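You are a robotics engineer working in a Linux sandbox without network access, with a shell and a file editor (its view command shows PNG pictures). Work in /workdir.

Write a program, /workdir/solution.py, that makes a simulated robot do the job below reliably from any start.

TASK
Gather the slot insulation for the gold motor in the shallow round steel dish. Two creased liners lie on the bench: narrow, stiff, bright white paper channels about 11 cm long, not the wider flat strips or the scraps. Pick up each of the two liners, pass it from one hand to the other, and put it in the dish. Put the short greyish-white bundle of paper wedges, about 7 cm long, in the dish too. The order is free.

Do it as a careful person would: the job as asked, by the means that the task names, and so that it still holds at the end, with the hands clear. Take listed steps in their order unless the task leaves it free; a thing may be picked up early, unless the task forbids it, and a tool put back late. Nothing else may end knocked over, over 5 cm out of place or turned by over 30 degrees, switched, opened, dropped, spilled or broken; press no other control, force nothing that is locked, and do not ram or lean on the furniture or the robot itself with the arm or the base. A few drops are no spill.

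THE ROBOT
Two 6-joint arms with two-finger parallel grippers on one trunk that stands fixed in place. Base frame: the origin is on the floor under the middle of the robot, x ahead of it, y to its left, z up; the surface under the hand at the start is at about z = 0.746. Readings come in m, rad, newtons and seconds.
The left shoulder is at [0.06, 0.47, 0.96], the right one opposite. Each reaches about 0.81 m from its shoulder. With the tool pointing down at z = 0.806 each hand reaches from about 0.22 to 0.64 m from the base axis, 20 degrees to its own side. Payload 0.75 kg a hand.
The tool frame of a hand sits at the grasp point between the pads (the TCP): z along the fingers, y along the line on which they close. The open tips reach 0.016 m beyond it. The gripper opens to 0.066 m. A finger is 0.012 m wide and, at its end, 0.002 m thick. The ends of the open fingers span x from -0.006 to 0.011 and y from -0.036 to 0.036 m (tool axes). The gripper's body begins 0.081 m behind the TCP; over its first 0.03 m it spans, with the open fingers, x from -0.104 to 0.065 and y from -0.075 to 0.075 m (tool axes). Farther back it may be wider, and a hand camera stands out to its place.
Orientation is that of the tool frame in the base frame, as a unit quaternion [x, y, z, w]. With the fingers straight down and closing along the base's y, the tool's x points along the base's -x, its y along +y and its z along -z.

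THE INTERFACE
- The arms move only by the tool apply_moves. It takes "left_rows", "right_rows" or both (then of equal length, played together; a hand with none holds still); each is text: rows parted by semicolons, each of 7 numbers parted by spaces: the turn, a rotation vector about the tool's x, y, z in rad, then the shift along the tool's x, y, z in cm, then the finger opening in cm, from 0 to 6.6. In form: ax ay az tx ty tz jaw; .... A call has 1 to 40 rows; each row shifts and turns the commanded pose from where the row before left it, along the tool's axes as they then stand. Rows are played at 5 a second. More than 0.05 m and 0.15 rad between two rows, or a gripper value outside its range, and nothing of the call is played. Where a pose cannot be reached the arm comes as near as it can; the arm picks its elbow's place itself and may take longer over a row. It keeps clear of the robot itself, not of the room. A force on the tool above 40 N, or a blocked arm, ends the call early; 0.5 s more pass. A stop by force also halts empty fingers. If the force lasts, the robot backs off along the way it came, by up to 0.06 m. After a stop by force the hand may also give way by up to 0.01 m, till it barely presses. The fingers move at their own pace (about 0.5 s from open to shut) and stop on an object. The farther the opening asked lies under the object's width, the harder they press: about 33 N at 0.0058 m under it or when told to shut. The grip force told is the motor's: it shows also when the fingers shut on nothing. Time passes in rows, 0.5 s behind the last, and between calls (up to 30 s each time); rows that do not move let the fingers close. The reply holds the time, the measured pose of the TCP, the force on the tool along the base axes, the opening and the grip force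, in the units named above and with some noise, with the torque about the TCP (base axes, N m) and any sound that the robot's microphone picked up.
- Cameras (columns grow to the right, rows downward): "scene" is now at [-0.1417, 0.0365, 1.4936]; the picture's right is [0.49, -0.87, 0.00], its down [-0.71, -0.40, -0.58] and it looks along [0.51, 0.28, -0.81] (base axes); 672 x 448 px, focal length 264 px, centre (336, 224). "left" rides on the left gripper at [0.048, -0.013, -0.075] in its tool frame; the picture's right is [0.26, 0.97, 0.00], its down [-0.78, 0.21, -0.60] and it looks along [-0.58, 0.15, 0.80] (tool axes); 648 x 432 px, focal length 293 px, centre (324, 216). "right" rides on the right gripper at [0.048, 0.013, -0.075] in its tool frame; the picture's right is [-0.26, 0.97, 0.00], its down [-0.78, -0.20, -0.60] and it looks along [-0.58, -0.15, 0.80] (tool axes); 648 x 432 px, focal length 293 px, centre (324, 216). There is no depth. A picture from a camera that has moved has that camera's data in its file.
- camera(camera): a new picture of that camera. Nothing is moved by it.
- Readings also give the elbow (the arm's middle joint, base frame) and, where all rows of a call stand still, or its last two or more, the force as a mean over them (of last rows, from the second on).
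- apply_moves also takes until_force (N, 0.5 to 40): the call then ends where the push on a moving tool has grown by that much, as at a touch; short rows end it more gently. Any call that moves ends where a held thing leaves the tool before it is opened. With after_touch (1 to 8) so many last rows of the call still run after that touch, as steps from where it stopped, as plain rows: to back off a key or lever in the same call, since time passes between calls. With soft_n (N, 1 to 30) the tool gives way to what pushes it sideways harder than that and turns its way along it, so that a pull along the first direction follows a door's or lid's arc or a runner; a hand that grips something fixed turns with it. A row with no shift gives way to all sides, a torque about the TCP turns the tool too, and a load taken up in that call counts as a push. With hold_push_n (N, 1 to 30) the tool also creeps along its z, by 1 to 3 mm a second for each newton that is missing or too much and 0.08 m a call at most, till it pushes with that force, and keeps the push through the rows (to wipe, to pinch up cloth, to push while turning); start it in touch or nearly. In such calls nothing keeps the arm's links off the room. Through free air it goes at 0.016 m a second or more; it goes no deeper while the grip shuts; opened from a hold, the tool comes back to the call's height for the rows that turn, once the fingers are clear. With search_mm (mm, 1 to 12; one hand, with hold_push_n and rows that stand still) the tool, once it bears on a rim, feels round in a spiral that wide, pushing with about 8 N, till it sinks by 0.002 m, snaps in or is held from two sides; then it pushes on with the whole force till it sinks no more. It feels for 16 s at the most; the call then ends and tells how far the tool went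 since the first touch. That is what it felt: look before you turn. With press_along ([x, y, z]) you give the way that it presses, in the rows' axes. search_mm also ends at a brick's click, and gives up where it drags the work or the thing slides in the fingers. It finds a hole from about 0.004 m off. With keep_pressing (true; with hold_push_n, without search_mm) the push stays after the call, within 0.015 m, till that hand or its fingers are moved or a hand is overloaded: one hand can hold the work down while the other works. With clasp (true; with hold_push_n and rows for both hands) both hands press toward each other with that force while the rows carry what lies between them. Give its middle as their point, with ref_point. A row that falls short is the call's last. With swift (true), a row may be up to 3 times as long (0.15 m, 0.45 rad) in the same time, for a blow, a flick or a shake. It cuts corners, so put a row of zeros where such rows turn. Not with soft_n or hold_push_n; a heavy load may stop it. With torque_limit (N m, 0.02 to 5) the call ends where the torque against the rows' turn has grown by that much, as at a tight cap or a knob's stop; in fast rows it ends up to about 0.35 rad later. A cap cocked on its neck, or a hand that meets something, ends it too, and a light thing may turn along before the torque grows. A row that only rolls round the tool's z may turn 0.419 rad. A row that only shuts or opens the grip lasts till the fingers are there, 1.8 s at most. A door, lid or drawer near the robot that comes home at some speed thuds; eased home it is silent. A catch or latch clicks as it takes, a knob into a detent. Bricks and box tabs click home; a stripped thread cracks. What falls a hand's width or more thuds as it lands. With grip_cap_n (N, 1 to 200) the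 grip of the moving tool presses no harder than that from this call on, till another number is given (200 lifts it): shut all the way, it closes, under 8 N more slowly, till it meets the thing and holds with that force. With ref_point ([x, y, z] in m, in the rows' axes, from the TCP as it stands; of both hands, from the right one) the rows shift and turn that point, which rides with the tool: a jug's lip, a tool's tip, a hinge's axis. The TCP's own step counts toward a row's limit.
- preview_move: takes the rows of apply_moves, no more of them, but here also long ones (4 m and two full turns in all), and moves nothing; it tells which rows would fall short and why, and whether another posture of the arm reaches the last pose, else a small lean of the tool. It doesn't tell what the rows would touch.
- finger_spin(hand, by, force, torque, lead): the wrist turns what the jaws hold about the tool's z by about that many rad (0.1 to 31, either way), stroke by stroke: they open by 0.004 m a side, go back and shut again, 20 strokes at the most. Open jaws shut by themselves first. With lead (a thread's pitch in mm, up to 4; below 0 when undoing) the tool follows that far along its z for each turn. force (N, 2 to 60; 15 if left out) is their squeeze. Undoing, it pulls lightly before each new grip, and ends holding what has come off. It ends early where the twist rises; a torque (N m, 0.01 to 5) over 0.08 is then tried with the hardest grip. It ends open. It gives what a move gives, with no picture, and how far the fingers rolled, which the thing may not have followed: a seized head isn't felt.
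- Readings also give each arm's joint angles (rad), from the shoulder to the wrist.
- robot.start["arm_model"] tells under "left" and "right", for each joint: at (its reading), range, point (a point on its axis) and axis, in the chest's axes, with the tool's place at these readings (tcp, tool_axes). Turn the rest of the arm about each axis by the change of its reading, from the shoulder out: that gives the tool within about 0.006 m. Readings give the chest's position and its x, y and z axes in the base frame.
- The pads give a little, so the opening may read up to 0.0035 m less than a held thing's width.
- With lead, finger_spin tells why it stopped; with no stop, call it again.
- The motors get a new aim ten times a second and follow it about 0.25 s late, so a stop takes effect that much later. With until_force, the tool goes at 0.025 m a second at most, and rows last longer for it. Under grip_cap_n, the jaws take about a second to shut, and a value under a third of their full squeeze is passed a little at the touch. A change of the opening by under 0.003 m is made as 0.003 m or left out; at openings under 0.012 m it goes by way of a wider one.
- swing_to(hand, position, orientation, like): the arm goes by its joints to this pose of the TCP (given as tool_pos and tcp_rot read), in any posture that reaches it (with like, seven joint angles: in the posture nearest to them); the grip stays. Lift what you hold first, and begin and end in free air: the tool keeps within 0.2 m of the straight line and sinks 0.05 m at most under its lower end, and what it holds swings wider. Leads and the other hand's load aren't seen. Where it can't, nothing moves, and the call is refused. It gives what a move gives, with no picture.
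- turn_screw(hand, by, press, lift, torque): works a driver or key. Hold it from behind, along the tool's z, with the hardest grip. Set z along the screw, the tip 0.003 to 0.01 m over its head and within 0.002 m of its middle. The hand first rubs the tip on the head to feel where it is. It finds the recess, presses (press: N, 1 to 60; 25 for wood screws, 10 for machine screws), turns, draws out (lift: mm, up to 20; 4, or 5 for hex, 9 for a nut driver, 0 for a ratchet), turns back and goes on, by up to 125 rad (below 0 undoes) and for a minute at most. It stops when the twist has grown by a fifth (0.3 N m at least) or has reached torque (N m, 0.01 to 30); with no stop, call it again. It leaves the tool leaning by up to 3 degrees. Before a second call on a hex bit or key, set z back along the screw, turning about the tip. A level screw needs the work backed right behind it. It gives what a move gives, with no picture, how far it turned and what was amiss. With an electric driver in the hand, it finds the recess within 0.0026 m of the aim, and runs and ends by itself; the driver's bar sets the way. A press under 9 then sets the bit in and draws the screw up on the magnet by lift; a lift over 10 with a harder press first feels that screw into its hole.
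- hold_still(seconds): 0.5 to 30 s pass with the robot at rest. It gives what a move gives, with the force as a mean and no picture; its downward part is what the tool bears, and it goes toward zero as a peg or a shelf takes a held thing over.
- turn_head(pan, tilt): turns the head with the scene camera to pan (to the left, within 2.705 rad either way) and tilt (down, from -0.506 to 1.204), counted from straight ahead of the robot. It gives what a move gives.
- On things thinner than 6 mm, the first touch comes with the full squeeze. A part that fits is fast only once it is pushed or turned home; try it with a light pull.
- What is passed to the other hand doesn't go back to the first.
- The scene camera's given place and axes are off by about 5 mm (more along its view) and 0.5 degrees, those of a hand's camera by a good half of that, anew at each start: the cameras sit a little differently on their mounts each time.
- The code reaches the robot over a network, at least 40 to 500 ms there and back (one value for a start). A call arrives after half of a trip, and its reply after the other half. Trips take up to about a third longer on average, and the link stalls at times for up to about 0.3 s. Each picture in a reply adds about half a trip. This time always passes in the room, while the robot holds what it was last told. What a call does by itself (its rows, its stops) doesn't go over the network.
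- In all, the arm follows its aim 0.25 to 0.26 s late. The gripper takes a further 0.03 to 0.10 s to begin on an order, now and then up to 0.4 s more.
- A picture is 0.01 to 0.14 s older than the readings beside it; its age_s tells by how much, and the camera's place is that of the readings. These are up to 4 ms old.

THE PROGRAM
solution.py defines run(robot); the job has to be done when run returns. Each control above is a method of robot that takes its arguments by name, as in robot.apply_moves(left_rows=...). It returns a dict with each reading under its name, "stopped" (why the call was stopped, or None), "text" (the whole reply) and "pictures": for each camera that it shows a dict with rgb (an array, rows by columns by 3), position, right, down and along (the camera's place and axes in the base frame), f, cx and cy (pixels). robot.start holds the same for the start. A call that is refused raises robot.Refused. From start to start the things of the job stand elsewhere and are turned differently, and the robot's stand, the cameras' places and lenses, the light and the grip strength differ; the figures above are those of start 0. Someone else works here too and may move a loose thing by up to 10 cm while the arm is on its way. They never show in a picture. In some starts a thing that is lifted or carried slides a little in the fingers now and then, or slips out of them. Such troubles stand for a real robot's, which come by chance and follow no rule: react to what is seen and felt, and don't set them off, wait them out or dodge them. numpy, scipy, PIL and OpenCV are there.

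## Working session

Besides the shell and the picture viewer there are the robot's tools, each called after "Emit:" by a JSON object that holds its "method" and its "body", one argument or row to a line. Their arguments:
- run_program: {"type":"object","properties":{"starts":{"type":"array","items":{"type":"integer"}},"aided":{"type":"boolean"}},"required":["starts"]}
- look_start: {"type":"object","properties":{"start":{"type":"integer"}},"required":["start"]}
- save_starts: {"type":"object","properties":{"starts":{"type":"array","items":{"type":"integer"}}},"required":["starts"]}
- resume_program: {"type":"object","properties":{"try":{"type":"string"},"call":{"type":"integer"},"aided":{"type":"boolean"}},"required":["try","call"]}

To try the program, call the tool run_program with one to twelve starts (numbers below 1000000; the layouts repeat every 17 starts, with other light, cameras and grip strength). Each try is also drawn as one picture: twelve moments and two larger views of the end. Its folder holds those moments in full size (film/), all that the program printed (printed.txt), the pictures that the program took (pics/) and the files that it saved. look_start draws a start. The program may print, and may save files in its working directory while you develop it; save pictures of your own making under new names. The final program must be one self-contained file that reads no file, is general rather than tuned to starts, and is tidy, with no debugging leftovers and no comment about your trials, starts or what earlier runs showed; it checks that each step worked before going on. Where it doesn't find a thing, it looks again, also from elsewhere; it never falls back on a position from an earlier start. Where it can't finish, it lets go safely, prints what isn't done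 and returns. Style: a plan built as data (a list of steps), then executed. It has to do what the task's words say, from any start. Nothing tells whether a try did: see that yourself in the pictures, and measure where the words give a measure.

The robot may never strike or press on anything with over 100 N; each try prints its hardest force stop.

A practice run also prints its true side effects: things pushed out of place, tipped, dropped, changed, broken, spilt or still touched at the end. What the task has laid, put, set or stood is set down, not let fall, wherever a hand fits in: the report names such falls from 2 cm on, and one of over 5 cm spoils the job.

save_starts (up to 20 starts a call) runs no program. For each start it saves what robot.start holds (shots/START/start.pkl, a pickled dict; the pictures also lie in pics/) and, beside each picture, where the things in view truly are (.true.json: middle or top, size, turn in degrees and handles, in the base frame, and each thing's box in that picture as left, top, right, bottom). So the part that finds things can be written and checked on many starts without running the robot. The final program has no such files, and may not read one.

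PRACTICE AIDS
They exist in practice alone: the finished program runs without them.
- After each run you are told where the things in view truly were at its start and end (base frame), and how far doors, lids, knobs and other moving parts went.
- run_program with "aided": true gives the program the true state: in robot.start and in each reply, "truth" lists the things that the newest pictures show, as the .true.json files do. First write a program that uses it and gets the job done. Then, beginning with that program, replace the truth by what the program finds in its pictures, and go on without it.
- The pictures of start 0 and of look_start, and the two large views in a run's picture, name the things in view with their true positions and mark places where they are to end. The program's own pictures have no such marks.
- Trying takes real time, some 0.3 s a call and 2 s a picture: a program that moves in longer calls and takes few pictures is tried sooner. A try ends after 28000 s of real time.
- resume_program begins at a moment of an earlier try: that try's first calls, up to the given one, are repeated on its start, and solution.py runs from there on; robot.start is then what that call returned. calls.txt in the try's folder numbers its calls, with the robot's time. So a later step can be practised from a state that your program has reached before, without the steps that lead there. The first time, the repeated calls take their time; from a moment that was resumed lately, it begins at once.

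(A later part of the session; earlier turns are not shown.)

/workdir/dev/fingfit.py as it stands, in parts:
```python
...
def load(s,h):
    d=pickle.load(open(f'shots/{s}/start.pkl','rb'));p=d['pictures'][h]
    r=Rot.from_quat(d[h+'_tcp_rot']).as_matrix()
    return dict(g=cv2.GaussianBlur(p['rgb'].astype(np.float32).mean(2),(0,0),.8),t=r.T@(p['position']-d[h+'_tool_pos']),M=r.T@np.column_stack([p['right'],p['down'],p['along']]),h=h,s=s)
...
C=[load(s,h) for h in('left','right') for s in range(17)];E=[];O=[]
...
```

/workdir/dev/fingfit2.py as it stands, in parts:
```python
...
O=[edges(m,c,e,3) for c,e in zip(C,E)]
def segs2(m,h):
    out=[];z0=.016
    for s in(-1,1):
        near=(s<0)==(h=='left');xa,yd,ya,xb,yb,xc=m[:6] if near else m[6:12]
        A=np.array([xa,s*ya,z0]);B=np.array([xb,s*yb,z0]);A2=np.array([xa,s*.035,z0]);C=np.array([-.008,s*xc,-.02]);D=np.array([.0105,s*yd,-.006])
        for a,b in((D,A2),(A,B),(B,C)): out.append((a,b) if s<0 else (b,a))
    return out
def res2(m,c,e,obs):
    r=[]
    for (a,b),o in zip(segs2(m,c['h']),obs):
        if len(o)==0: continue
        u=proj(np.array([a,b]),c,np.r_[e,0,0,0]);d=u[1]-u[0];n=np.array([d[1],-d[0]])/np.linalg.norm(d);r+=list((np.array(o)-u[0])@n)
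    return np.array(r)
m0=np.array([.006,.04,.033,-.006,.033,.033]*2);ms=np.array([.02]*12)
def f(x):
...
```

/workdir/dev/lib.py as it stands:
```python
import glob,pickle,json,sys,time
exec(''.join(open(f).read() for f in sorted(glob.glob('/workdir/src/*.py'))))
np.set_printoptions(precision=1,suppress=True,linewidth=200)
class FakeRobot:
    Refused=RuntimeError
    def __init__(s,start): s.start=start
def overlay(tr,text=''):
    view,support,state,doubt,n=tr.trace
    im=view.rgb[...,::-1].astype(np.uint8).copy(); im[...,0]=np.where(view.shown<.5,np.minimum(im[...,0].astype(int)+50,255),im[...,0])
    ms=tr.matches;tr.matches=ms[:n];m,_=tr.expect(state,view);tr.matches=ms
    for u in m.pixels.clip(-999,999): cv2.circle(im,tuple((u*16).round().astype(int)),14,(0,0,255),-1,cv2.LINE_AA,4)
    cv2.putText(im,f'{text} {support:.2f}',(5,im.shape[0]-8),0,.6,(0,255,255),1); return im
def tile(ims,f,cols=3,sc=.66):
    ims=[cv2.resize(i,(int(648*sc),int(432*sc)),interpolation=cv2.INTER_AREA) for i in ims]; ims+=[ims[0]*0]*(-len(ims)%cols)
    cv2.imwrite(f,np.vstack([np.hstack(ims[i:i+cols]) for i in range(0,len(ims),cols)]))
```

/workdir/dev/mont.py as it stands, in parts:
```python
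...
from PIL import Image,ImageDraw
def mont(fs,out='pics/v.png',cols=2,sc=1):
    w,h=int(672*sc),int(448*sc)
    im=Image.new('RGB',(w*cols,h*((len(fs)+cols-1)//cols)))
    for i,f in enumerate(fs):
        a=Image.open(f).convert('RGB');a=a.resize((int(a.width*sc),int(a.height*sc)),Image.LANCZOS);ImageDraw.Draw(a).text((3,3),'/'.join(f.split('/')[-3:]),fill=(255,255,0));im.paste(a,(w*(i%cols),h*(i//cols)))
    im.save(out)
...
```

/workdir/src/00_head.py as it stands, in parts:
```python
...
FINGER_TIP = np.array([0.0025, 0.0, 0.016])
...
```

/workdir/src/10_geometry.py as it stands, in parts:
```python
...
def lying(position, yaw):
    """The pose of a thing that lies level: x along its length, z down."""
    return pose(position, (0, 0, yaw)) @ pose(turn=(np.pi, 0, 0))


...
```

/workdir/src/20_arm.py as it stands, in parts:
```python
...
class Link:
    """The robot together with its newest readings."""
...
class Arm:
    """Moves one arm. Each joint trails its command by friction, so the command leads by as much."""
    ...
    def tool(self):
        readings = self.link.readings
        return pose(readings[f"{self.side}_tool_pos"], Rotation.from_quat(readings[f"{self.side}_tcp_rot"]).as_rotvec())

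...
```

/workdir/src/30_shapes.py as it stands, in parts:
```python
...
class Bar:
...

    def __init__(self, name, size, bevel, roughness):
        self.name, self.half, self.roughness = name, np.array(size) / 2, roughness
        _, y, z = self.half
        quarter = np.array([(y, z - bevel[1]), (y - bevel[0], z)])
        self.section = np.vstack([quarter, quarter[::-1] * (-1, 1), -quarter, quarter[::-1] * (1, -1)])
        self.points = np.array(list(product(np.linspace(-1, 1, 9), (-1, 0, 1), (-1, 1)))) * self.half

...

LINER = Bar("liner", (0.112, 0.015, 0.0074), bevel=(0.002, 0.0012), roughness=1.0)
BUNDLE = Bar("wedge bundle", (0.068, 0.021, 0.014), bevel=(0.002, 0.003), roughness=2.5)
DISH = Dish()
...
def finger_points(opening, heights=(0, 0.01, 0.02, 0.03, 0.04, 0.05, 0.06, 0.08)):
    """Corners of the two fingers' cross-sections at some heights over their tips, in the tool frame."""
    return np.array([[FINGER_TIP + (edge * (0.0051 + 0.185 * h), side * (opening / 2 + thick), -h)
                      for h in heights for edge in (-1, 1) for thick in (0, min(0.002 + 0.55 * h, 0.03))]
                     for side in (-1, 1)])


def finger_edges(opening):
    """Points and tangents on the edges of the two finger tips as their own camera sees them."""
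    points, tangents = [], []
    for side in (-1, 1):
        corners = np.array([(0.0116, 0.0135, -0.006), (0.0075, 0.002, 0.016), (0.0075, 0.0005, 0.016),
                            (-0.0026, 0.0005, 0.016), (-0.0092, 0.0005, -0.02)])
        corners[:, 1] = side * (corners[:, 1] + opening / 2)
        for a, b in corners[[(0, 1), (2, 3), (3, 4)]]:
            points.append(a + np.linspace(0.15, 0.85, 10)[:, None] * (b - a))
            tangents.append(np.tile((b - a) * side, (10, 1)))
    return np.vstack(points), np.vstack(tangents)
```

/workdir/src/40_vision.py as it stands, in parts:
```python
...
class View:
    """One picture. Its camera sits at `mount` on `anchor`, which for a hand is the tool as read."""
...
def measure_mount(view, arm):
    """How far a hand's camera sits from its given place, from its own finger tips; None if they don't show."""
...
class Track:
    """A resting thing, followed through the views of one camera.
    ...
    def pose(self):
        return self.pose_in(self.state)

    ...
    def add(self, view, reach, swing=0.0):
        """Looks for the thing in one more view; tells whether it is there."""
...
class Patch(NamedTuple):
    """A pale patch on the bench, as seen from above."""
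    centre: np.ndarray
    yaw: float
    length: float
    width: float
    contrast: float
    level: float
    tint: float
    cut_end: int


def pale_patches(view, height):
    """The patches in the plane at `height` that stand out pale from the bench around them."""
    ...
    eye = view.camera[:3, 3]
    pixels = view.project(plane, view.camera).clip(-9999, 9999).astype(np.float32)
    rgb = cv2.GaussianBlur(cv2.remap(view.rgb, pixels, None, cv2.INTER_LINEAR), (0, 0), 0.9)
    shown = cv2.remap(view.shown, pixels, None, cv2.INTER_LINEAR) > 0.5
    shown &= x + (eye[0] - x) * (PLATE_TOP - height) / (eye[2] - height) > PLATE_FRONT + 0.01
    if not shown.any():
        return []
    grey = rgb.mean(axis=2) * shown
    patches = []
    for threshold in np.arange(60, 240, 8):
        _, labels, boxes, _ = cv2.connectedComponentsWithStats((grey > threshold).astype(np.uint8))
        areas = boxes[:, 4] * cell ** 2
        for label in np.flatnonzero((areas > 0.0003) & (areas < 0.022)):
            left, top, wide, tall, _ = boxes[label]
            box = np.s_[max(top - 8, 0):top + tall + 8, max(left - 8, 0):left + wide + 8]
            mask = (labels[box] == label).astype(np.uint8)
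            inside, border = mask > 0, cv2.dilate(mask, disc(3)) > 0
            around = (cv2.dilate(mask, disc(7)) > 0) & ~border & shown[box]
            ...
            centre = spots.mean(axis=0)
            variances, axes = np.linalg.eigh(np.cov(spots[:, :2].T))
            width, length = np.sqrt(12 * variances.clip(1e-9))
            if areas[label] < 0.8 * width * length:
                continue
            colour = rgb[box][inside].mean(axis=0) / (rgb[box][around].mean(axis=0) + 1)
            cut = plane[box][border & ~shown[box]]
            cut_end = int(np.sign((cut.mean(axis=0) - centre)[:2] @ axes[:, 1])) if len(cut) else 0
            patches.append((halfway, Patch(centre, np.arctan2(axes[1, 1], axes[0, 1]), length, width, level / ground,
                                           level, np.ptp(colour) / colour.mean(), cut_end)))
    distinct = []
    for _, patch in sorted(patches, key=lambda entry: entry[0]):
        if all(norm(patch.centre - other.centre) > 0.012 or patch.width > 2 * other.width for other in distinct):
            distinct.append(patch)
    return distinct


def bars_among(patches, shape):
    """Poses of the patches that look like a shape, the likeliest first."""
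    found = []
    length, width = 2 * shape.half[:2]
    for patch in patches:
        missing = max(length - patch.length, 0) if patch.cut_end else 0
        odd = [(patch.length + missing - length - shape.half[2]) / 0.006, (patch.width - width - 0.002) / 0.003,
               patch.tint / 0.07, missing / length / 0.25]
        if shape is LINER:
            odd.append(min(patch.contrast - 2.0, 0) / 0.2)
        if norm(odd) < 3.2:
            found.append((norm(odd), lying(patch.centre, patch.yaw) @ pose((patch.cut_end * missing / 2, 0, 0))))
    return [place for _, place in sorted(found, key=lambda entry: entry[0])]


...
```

```bash
cd /workdir; cat > dev/fingfit3.py <<'E'
s3=open('dev/fingfit2.py').read()
s3=s3.replace("xa,yd,ya,xb,yb,xc=m[:6] if near else m[6:12]","xa,ya,xb,yb,xc,yc,xd,yd,y2=m[:9]").replace("A2=np.array([xa,s*.035,z0]);C=np.array([-.008,s*xc,-.02]);D=np.array([.0105,","A2=np.array([xa,s*y2,z0]);C=np.array([xc,s*yc,-.02]);D=np.array([xd,")
s3=s3.replace("[.006,.04,.033,-.006,.033,.033]*2","[.0075,.0335,-.0026,.0335,-.009,.0335,.0116,.047,.035,0,0,0]")
exec(s3)
k=0
for j in range(6):
    rr=np.concatenate([res2(r.x[:12],c,r.x[12+3*i:15+3*i],[o[q] if q==j else [] for q in range(6)]) for i,(c,o) in enumerate(zip(C[:17],O[:17]))]);print(j,len(rr),rr.mean(),rr.std())
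E
python3 dev/fingfit3.py | tail -9; python3 - <<'E'
import sys;sys.path.insert(0,'dev')
from lib import *
for f in sorted(glob.glob('runs/005*/log.pkl'))+['shots/6/start.pkl','shots/8/start.pkl']:
    r=pickle.load(open(f,'rb'));r=r[-1][2] if isinstance(r,list) else r;v=View(r['pictures']['scene'])
    print(f,[f'({q.centre[0]:.2f} {q.centre[1]:.2f}: {q.length*1e3:.0f} {q.width*1e3:.0f} {q.contrast:.1f} {q.level:.0f} {q.tint:.2f} {q.cut_end})' for q in pale_patches(v,.756) if bars_among([q],LINER) or bars_among([q],BUNDLE)])
E
```

```text
[  7.1   33.46  -2.67  33.42 -15.82  37.12  11.49  45.84  36.27  -0.    -0.     0.  ] 0.48239008993205856
[-0.04  0.03  0.02] [ 0.04  0.96 -0.02] [2.08 2.31 2.82] [4.74 6.09 7.05]
[-2.48 -0.6   2.39] [-2.31 -1.02  2.76]
0 185 0.029498227216191678 0.5382862092894293
1 186 -0.008716313780725628 0.4166836156147145
2 191 -0.03575803859204014 0.32753380405494686
3 199 0.007251379417804985 0.5165306831733636
4 149 0.06390482537605154 0.598888843575176
5 154 0.04750707597019581 0.8596079538236383
runs/005_start1/log.pkl ['(0.29 -0.05: 112 16 2.6 249 0.08 0)', '(0.38 0.09: 112 17 2.7 248 0.09 0)', '(0.41 -0.24: 71 21 2.3 181 0.05 0)', '(0.52 -0.52: 131 21 2.6 198 0.07 0)']
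runs/005_start15/log.pkl ['(0.38 0.18: 113 16 2.7 228 0.03 0)', '(0.47 -0.16: 72 22 2.1 159 0.02 0)', '(0.35 -0.06: 113 15 2.6 229 0.02 0)', '(0.62 -0.42: 127 23 2.4 160 0.01 0)']
runs/005_start2/log.pkl ['(0.39 0.17: 116 17 2.7 227 0.03 0)', '(0.37 -0.14: 118 16 2.8 228 0.04 0)', '(0.48 -0.16: 74 22 2.2 162 0.02 0)', '(0.61 -0.45: 61 19 2.1 177 0.03 0)']
runs/005_start4/log.pkl ['(0.23 0.12: 107 10 2.6 240 0.03 -1)', '(0.26 -0.06: 55 15 2.6 241 0.03 1)', '(0.57 -0.43: 127 22 2.5 181 0.02 0)', '(0.42 -0.17: 65 22 2.3 177 0.03 0)']
runs/005_start5/log.pkl ['(0.36 -0.14: 117 14 2.6 214 0.03 0)', '(0.74 -0.48: 129 23 2.8 157 0.04 0)', '(0.41 0.02: 116 17 2.6 208 0.02 0)', '(0.58 -0.22: 74 23 2.4 157 0.01 0)']
runs/005_start7/log.pkl ['(0.31 -0.09: 114 16 2.7 239 0.02 0)', '(0.23 0.46: 57 13 2.7 247 0.08 -1)', '(0.26 -0.28: 69 19 2.6 230 0.01 1)', '(0.26 -0.42: 55 21 2.2 175 0.01 1)', '(0.59 -0.67: 87 21 1.3 122 0.01 0)']
shots/6/start.pkl ['(0.53 -0.17: 57 21 2.3 197 0.02 0)', '(0.35 0.06: 115 15 2.8 251 0.03 0)', '(0.34 0.12: 113 16 2.8 250 0.03 0)', '(0.24 0.08: 113 20 2.2 74 0.11 -1)', '(0.63 -0.47: 61 18 2.3 212 0.01 0)']
shots/8/start.pkl ['(0.51 -0.14: 62 21 2.3 186 0.02 0)', '(0.33 0.15: 115 15 2.7 242 0.03 0)', '(0.38 0.05: 116 16 2.8 246 0.03 0)', '(0.61 -0.37: 83 22 1.7 144 0.02 0)', '(0.63 -0.13: 65 24 1.4 111 0.00 0)', '(0.23 0.13: 78 11 2.3 72 0.08 -1)', '(0.62 -0.44: 63 17 2.1 212 0.01 0)']
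```

```bash
cd /workdir; python3 - <<'E'
p='src/30_shapes.py';s=open(p).read()
s=s.replace("""    return np.array([[FINGER_TIP + (edge * (0.0051 + 0.185 * h), side * (opening / 2 + thick), -h)
                      for h in heights for edge in (-1, 1) for thick in (0, min(0.002 + 0.55 * h, 0.03))]
                     for side in (-1, 1)])""","""    return np.array([[FINGER_TIP + (x, side * (opening / 2 + thick), -h) for h in heights
                      for x in (-0.005 - 0.3 * h, 0.005 + 0.2 * h) for thick in (0, min(0.0025 + 0.48 * h, 0.03))]
                     for side in (-1, 1)])""")
s=s.replace("""(0.0116, 0.0135, -0.006), (0.0075, 0.002, 0.016), (0.0075, 0.0005, 0.016),
                            (-0.0026, 0.0005, 0.016), (-0.0092, 0.0005, -0.02)]""","""(0.0115, 0.0128, -0.006), (0.0071, 0.0033, 0.016), (0.0071, 0.0005, 0.016),
                            (-0.0027, 0.0004, 0.016), (-0.0158, 0.0041, -0.02)]""")
open(p,'w').write(s)
p='src/40_vision.py';s=open(p).read()
s=s.replace("""    patches = []
    for threshold in np.arange(60, 240, 8):""","""    white, patches = np.percentile(view.grey, 99.8), []
    for threshold in white * np.arange(0.3, 0.95, 0.035):""")
s=s.replace("                                           level, np.ptp","                                           level / white, np.ptp").replace("    level: float","    whiteness: float")
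s=s.replace("""        if shape is LINER:
            odd.append(min(patch.contrast - 2.0, 0) / 0.2)
        if norm(odd) < 3.2:""","""        if norm(odd) < 3.8:""").replace("missing / length / 0.25]","missing / length / 0.25, (patch.whiteness - shape.whiteness) / 0.08]")
s=s.replace("length - shape.half[2]) / 0.006","length - 0.002) / 0.006").replace("width - 0.002) / 0.003","width - 0.001) / 0.003")
s=s.replace("    contrast: float\n","").replace("length, width, level / ground,","length, width,")
open(p,'w').write(s)
p='src/30_shapes.py';s=open(p).read()
s=s.replace("bevel, roughness):","bevel, roughness, whiteness):").replace("self.name, self.half, self.roughness = name, np.array(size) / 2, roughness","self.name, self.half, self.roughness, self.whiteness = name, np.array(size) / 2, roughness, whiteness")
s=s.replace("roughness=1.0)","roughness=1.0, whiteness=0.98)").replace("roughness=2.5)","roughness=2.5, whiteness=0.72)")
open(p,'w').write(s)
E
python3 dev/t_survey.py | cut -d'(' -f1 | tail -12
cat > dev/t_track.py <<'E'
from lib import *
def views(run,h):
    L=pickle.load(open(f'runs/{run}/log.pkl','rb'));link=Link(FakeRobot(L[0][2]));A={s:Arm(link,s) for s in('left','right')};a=A[h]
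    a.mount_error=measure_mount(View(L[0][2]['pictures'][h],a),a)
    for n,k,r in L[1:]:
        link.readings.update(r)
        if n=='camera' and k['camera']==h: yield View(r['pictures'][h],a),A
ims=[]
def rep(t,v,ok,t0):
    rel=inv(v.anchor@t.skew)@t.pose
    print(ok,round(t.trace[1],2),'pos',t.pose[:3,3]*1e3,'turn',np.degrees(t.state[3:6]),'skew',np.degrees(t.state[6:9]),'size%',t.state[9:11]*100,'play',t.state[11:]*1e3,'rel',rel[:3,3]*1e3,round(time.time()-t0,1));ims.append(overlay(t))
t=Track(LINER,lying([.257,-.018,.75],np.radians(85)),(.02,.02,.012),(.03,.025,.1))
for i,(v,A) in enumerate(views('002_start0','left')):
    t0=time.time()
    if i<4: rep(t,v,t.add(v,.04 if i==0 else .012,.18 if i==0 else .04),t0)
t=None
for i,(v,A) in enumerate(views('004_start0','right')):
    if i%2==0: t=Track(LINER,A['left'].tool@pose((-.033,0,.012)),(.012,)*3,(.07,.06,.07))
    t0=time.time();rep(t,v,t.add(v,.04 if i%2==0 else .012,.18 if i%2==0 else .04),t0)
tile(ims,'pics/v.png',3,.75)
E
python3 dev/t_track.py
```

```text
True 0.98 pos [255.9 -27.2 749.2] turn [-0.1 -0.5  1. ] skew [ 0.2  2.6 -0.2] size% [-0.1  0.4] play [ 0.  0. -0.] rel [-49.7  -1.7 150. ] 0.3
True 0.92 pos [250.6 -27.8 749.4] turn [-0.1 -1.1  1.1] skew [ 2.   2.4 -0.1] size% [-0.1  1. ] play [-0.2 -0.2 -0.   0.3  0.2  0. ] rel [-41.8  -6.   85.8] 0.2
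True 0.97 pos [250.1 -28.6 749.6] turn [-0.4 -1.1  1. ] skew [ 2.2  2.  -0.2] size% [-0.  1.] play [-0.2 -0.1  0.1 -0.   0.1  0.1  0.2  0.1 -0.2] rel [-40.7  -7.4  51. ] 0.3
True 0.98 pos [250.  -28.9 749.7] turn [-0.8 -1.1  1. ] skew [ 2.3  1.9 -0.2] size% [0. 1.] play [-0.1 -0.   0.1 -0.1  0.   0.1  0.   0.  -0.1  0.1 -0.  -0.1] rel [-45.1  -6.6  19.6] 0.4
True 0.95 pos [351.3  -4.6 924.7] turn [ 0.7 -0.8 -3. ] skew [-0.4  2.4 -1.4] size% [-0.1  0.1] play [ 0.2  0.  -0. ] rel [-9.9 -2.4 76.7] 0.5
True 0.93 pos [352.7  -4.  922.3] turn [ 0.4 -1.9 -2.8] skew [ 1.1  1.9 -2.5] size% [-0.2  0.6] play [-0.1 -0.4  0.   0.3  0.4 -0. ] rel [-23.7   3.7  47.5] 0.2
True 0.92 pos [346.5  -5.3 921.9] turn [ 1.1 -1.1 -3.4] skew [ 0.8  1.8 -2. ] size% [ 0.  -0.6] play [ 0.1 -0.1  0. ] rel [ 1.9 12.8 74.5] 0.5
True 0.77 pos [351.2  -1.  914.5] turn [ 0.7 -1.  -3.3] skew [ 2.3  0.4 -2.8] size% [-0.2  0.6] play [-0.3 -0.5 -0.   0.4  0.4 -0. ] rel [-19.4  10.4  49.6] 0.2Traceback (most recent call last):
  File "/workdir/dev/t_survey.py", line 12, in <module>
    o+=[f'({q.length*1e3:.0f} {q.width*1e3:.0f} {q.contrast:.1f} {q.tint:.2f} {q.cut_end})' for q in P if min(err(q.centre,'creased'),err(q.centre,'bundle'))<35]
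                                                 ^^^^^^^^^^
AttributeError: 'Patch' object has no attribute 'contrast'
```

View /workdir/pics/v.png

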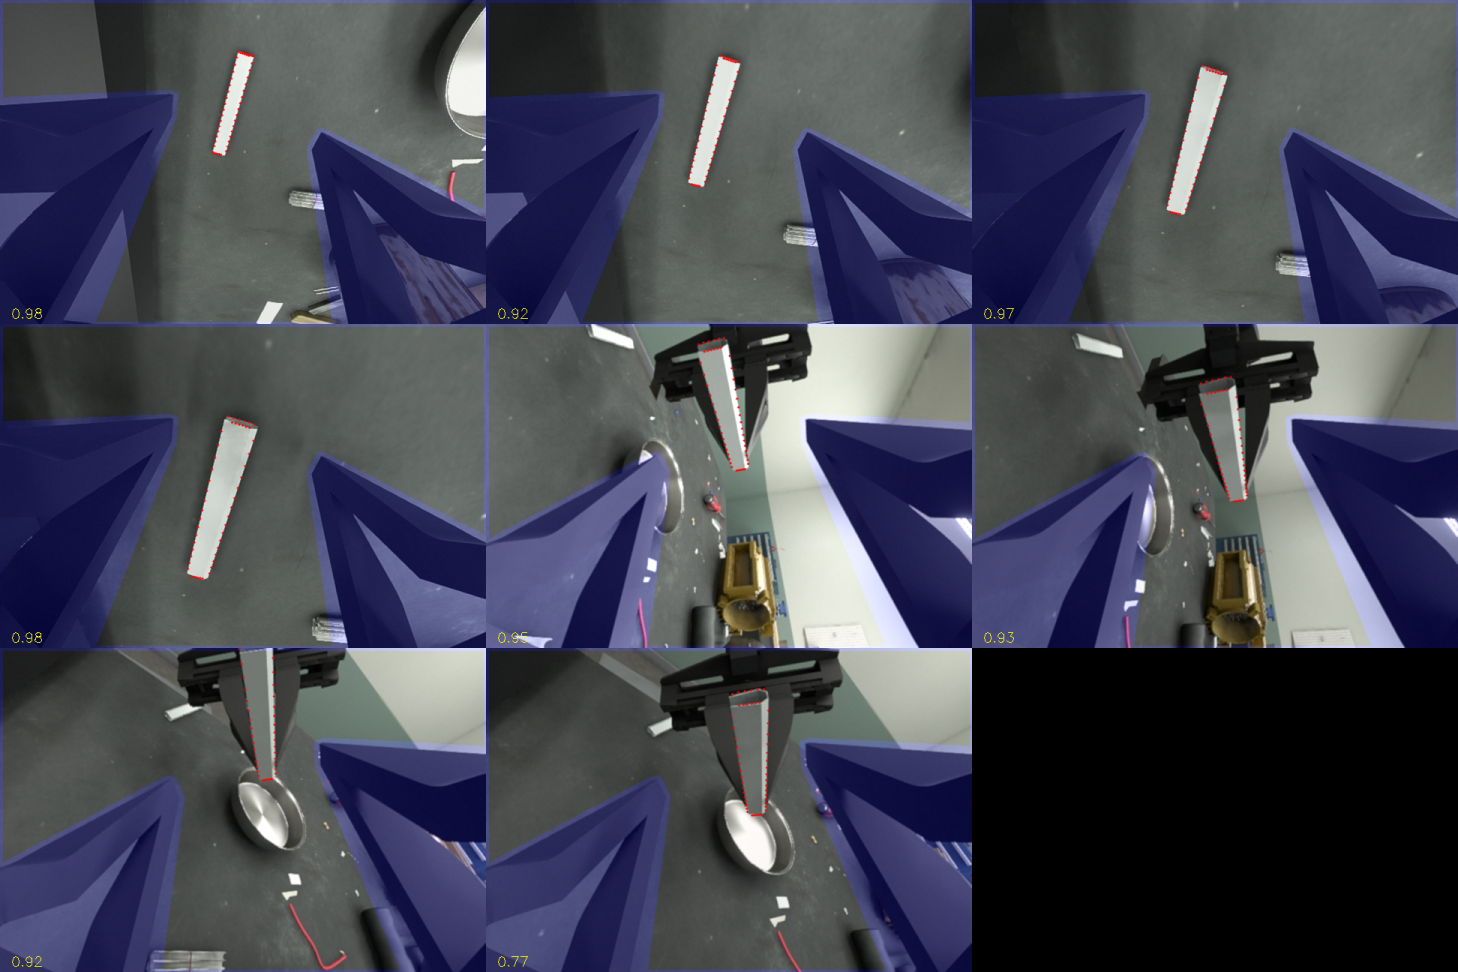

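```bash
cd /workdir && ls . src dev runs && cat src/00_head.py src/10_geometry.py src/20_arm.py
```

```text
.:
dev
ls_truth.py
pics
runs
shots
solution.py
src
start0

dev:
an1.py
camerr.py
exp1.py
exp2.py
exp3.py
exp4.py
exp_base.py
exp_base2.py
fingfit.py
fingfit2.py
fingfit3.py
kin.py
lib.py
logwrap.py
mont.py
plate.py
t_survey.py
t_track.py
zoom.py

runs:
002_start0
003_start0
004_start0
005_start1
005_start15
005_start2
005_start4
005_start5
005_start7

src:
00_head.py
10_geometry.py
20_arm.py
30_shapes.py
40_vision.py
"""Gathers two creased slot liners and a bundle of wedges in the steel dish.

The head camera finds the things. Every grasp, hand-over and set-down is then steered by fitting
the thing's outline in the pictures of the hand that acts, since the arms' readings are only rough.
"""
from dataclasses import dataclass
from itertools import permutations, product
from typing import Callable, NamedTuple

import cv2
import numpy as np
from numpy.linalg import inv, norm
from scipy.ndimage import map_coordinates
from scipy.optimize import least_squares
from scipy.spatial.transform import Rotation

# The robot. Lengths are in m, angles in rad, forces in N.
ROW_SHIFT, ROW_TURN, CALL_ROWS = 0.048, 0.145, 40
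FULL_OPENING = 0.066
FINGER_TIP = np.array([0.0025, 0.0, 0.016])
PLATE_FRONT, PLATE_TOP = 0.18, 0.835
LEAST_BEND = 0.25
FRICTION_LEAD = np.array([0.003, 0.016, 0.009, 0.007, 0.006, 0.006])
JOINT_SLACK = np.array([0.001, 0.001, 0.0015, 0.004, 0.003, 0.006])
TOUCH_STEP, TOUCH_LAG = 0.0025, 0.003
GRIP_FORCE = 9
TOOL_PLAY = 0.001

# The pictures: the least rise over two pixels at an edge, and the share of an outline that has to show.
EDGE_RISE, LEAST_SUPPORT = 8, 0.55


class Setback(Exception):
    """A step did not work out; the plan has to be made anew."""


# ---------------------------------------------------------------- geometry

def pose(position=(0, 0, 0), turn=(0, 0, 0)):
    """A 4 x 4 transform from a position and a rotation vector."""
    result = np.eye(4)
    result[:3, :3] = cv2.Rodrigues(np.array(turn, float))[0]
    result[:3, 3] = position
    return result


def frame(position, axes):
    """A 4 x 4 transform from a position and its three axes, as columns."""
    u, _, vt = np.linalg.svd(axes)
    result = pose(position)
    result[:3, :3] = u @ vt
    return result


def camera_pose(picture):
    return frame(picture["position"], np.column_stack([picture[axis] for axis in ("right", "down", "along")]))


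def carry(transform, points):
    return np.asarray(points) @ transform[:3, :3].T + transform[:3, 3]


def shifted(transform, offset):
    return pose(offset) @ transform


def raised(transform, height):
    return shifted(transform, (0, 0, height))


def turn_between(a, b):
    return Rotation.from_matrix(a[:3, :3].T @ b[:3, :3]).as_rotvec()


def gap(a, b):
    """The distance and the angle between two poses."""
    return norm(b[:3, 3] - a[:3, 3]), norm(turn_between(a, b))


def blend(a, b, share):
    return shifted(a @ pose(turn=turn_between(a, b) * share), (b[:3, 3] - a[:3, 3]) * share)


def eased(count):
    """Shares of a move, row by row, that begin and end slowly."""
    s = np.arange(1, count + 1) / count
    return s * s * (3 - 2 * s)


def lying(position, yaw):
    """The pose of a thing that lies level: x along its length, z down."""
    return pose(position, (0, 0, yaw)) @ pose(turn=(np.pi, 0, 0))


def heading(transform):
    return np.arctan2(transform[1, 0], transform[0, 0])


def box_distance(points, half):
    beyond = np.abs(points) - half
    return norm(np.maximum(beyond, 0), axis=-1) + np.minimum(beyond.max(axis=-1), 0)


# ---------------------------------------------------------------- the arms

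class Link:
    """The robot together with its newest readings."""

    def __init__(self, robot):
        self.robot = robot
        self.readings = dict(robot.start)

    def call(self, name, **arguments):
        try:
            reply = getattr(self.robot, name)(**arguments)
        except self.robot.Refused as refusal:
            raise Setback(f"{name} was refused: {refusal}") from refusal
        self.readings.update(reply)
        return reply

    def picture(self, camera):
        return self.call("camera", camera=camera)["pictures"][camera]


class Chain:
    """Kinematics of an arm. A posture is: yaw, upper arm's pitch, elbow's bend, roll, pitch, roll."""

    def __init__(self, start, side):
        model = start["arm_model"][side]
        chest = frame(start["chest position"], np.array(start["chest axes"]).T)
        points = carry(chest, model["point"])
        tool = chest @ frame(model["tcp"], np.array(model["tool_axes"]).T)
        self.shoulder = points[1]
        self.upper = norm(points[3] - points[1])
        self.fore = norm(points[5] - points[3])
        self.flange = pose((norm(tool[:3, 3] - points[5]), 0, 0), (0, np.pi / 2, 0))
        moving = [0, 1, 3, 4, 5, 6]
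        at = np.array(model["at"])[moving]
        offsets = (self.postures(tool)[int(at[4] < 0)] - at) * (0, 1, 1, 0, 0, 0)
        self.low, self.high = np.array(model["range"])[moving].T + offsets
        self.low[2] = LEAST_BEND

    def place(self, posture):
        """The tool's pose, the elbow and the wrist in a posture."""
        yaw, pitch, bend, twist, nod, roll = posture
        elbow = pose(self.shoulder, (0, 0, yaw)) @ pose(turn=(0, pitch, 0)) @ pose((self.upper, 0, 0), (0, bend, 0))
        wrist = elbow @ pose((self.fore, 0, 0), (twist, 0, 0))
        tool = wrist @ pose(turn=(0, nod, 0)) @ pose(turn=(roll, 0, 0)) @ self.flange
        return tool, elbow[:3, 3], wrist[:3, 3]

    def postures(self, tool):
        """Both elbow-up postures that give a pose, whatever the joints' ranges."""
        wrist = tool @ inv(self.flange)
        x, y, z = wrist[:3, 3] - self.shoulder
        cosine = (x * x + y * y + z * z - self.upper ** 2 - self.fore ** 2) / (2 * self.upper * self.fore)
        if abs(cosine) > 1:
            return []
        yaw, bend = np.arctan2(y, x), np.arccos(cosine)
        pitch = np.arctan2(-z, np.hypot(x, y)) - np.arctan2(self.fore * np.sin(bend), self.upper + self.fore * cosine)
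        m = (pose(turn=(0, 0, yaw)) @ pose(turn=(0, pitch + bend, 0))).T @ wrist
        nod = np.arccos(np.clip(m[0, 0], -1, 1))
        return [np.array([yaw, pitch, bend, np.arctan2(s * m[1, 0], -s * m[2, 0]), s * nod,
                          np.arctan2(s * m[0, 1], s * m[0, 2])]) for s in (1, -1)]

    def spare(self, posture):
        """How far the nearest joint is from the end of its range."""
        return min((posture - self.low).min(), (self.high - posture).min())

    def solve(self, tool, near=None, spare=0.0):
        """The posture for a pose, with the forearm twisted least from `near`; None if out of reach."""
        twist = 0.0 if near is None else near[3]
        best = min(self.postures(tool), key=lambda posture: abs(posture[3] - twist), default=None)
        return best if best is not None and self.spare(best) >= spare else None


class Arm:
    """Moves one arm. Each joint trails its command by friction, so the command leads by as much."""

    def __init__(self, link, side):
        self.link, self.side = link, side
        self.chain = Chain(link.robot.start, side)
        self.command = self.tool
        self.command_known = False
        self.opening = FULL_OPENING
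        self.lead = {1: FRICTION_LEAD.copy(), -1: -FRICTION_LEAD}
        self.mount = inv(self.tool) @ camera_pose(link.robot.start["pictures"][side])
        self.mount_error, self.mount_measured = np.zeros(3), False
        self.load = None
        self.load_pose = None

    @property
    def tool(self):
        readings = self.link.readings
        return pose(readings[f"{self.side}_tool_pos"], Rotation.from_quat(readings[f"{self.side}_tcp_rot"]).as_rotvec())

    @property
    def width(self):
        return self.link.readings[f"{self.side}_grip_width"]

    @property
    def posture(self):
        return self.posture_at(self.tool)

    def posture_at(self, tool):
        """The posture for a pose close by, with the wrist bent the way it is now."""
        postures = self.chain.postures(tool)
        if not postures:
            raise Setback(f"the {self.side} arm is stretched to its end")
        return postures[int(self.link.readings[f"{self.side}_joint angles"][5] < 0)]

    def play(self, poses, **options):
        """Sends the commanded pose through these poses, one row each where a row allows it."""
        rows, ends, last = [], [], self.command
        for target in poses:
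            distance, angle = gap(last, target)
            count, first = int(max(distance / ROW_SHIFT, angle / ROW_TURN)) + 1, last
            for index in range(1, count + 1):
                end = blend(first, target, index / count)
                numbers = [*turn_between(last, end), *(inv(last) @ end)[:3, 3] * 100, self.opening * 100]
                rows.append(" ".join(f"{number:.6f}" for number in numbers))
                ends.append(end)
                last = end
        for first in range(0, len(rows), CALL_ROWS):
            part = slice(first, first + CALL_ROWS)
            reply = self.link.call("apply_moves", **{f"{self.side}_rows": "; ".join(rows[part])}, **options)
            self.command = ends[part][-1]
            distance, angle = gap(self.tool, self.command)
            if reply["stopped"] or distance > 0.04 or angle > 0.15:
                self.command, self.command_known = self.tool, False
                raise Setback(reply["stopped"] or f"the {self.side} arm fell short")

    def follow(self, postures):
        """Goes through these postures and learns how far each joint trailed."""
        begin = self.posture
        lead = self.posture_at(self.command) - begin
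        lead = np.clip(lead, -4 * FRICTION_LEAD, 4 * FRICTION_LEAD)
        anchor, way, poses = begin, np.zeros(6), []
        for posture in postures:
            moves = np.abs(posture - anchor) > JOINT_SLACK
            way = np.where(moves, np.sign(posture - anchor), way)
            anchor = np.where(moves, posture, anchor)
            lead = np.select([way > 0, way < 0], [self.lead[1], self.lead[-1]], lead)
            poses.append(self.chain.place(posture + lead)[0])
        self.play(poses + poses[-1:])
        reached = self.posture
        trail = postures[-1] + lead - reached
        for sign, known in self.lead.items():
            telling = (way == sign) & ((np.abs(reached - begin) > 2 * JOINT_SLACK) | (sign * (trail - known) > 0))
            telling &= np.abs(trail) < 4 * FRICTION_LEAD
            known[telling] += 0.8 * (trail - known)[telling]

    def line(self, target, pace=0.025):
        """Moves the tool straight to a pose, by about `pace` metres a row."""
        begin, postures = self.tool, [self.posture]
        distance, angle = gap(begin, target)
        for share in eased(int(max(distance / pace, angle / 0.08)) + 2):
            postures.append(self.chain.solve(blend(begin, target, share), postures[-1]))
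            if postures[-1] is None:
                raise Setback(f"the {self.side} hand does not reach that far")
        self.follow(postures[1:])

    def settle(self, target, tolerance=0.002, pace=0.012):
        """Moves to a pose, and again while the readings show that it is not there."""
        for _ in range(4):
            self.line(target, pace)
            if gap(self.tool, target)[0] < tolerance:
                break

    def swing(self, target):
        """Goes to a pose given outright, after which the commanded pose is known exactly."""
        self.link.call("swing_to", hand=self.side, position=target[:3, 3].tolist(),
                       orientation=Rotation.from_matrix(target[:3, :3]).as_quat().tolist())
        self.command, self.command_known = target, True

    def touch_down(self, deepest):
        """Sinks in small steps till the hand stops following; tells whether it did."""
        height, sunk = self.tool[2, 3], 0.0
        while sunk < deepest:
            self.play([raised(self.command, -TOUCH_STEP)] * 2)
            sunk += TOUCH_STEP
            behind = sunk - (height - self.tool[2, 3])
            if behind > TOUCH_LAG:
                self.play([raised(self.command, behind - TOUCH_LAG / 2)])
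                return True
        return False

    def grip(self, opening):
        self.opening = min(opening, FULL_OPENING)
        self.play([self.command] * 2, grip_cap_n=GRIP_FORCE)
```

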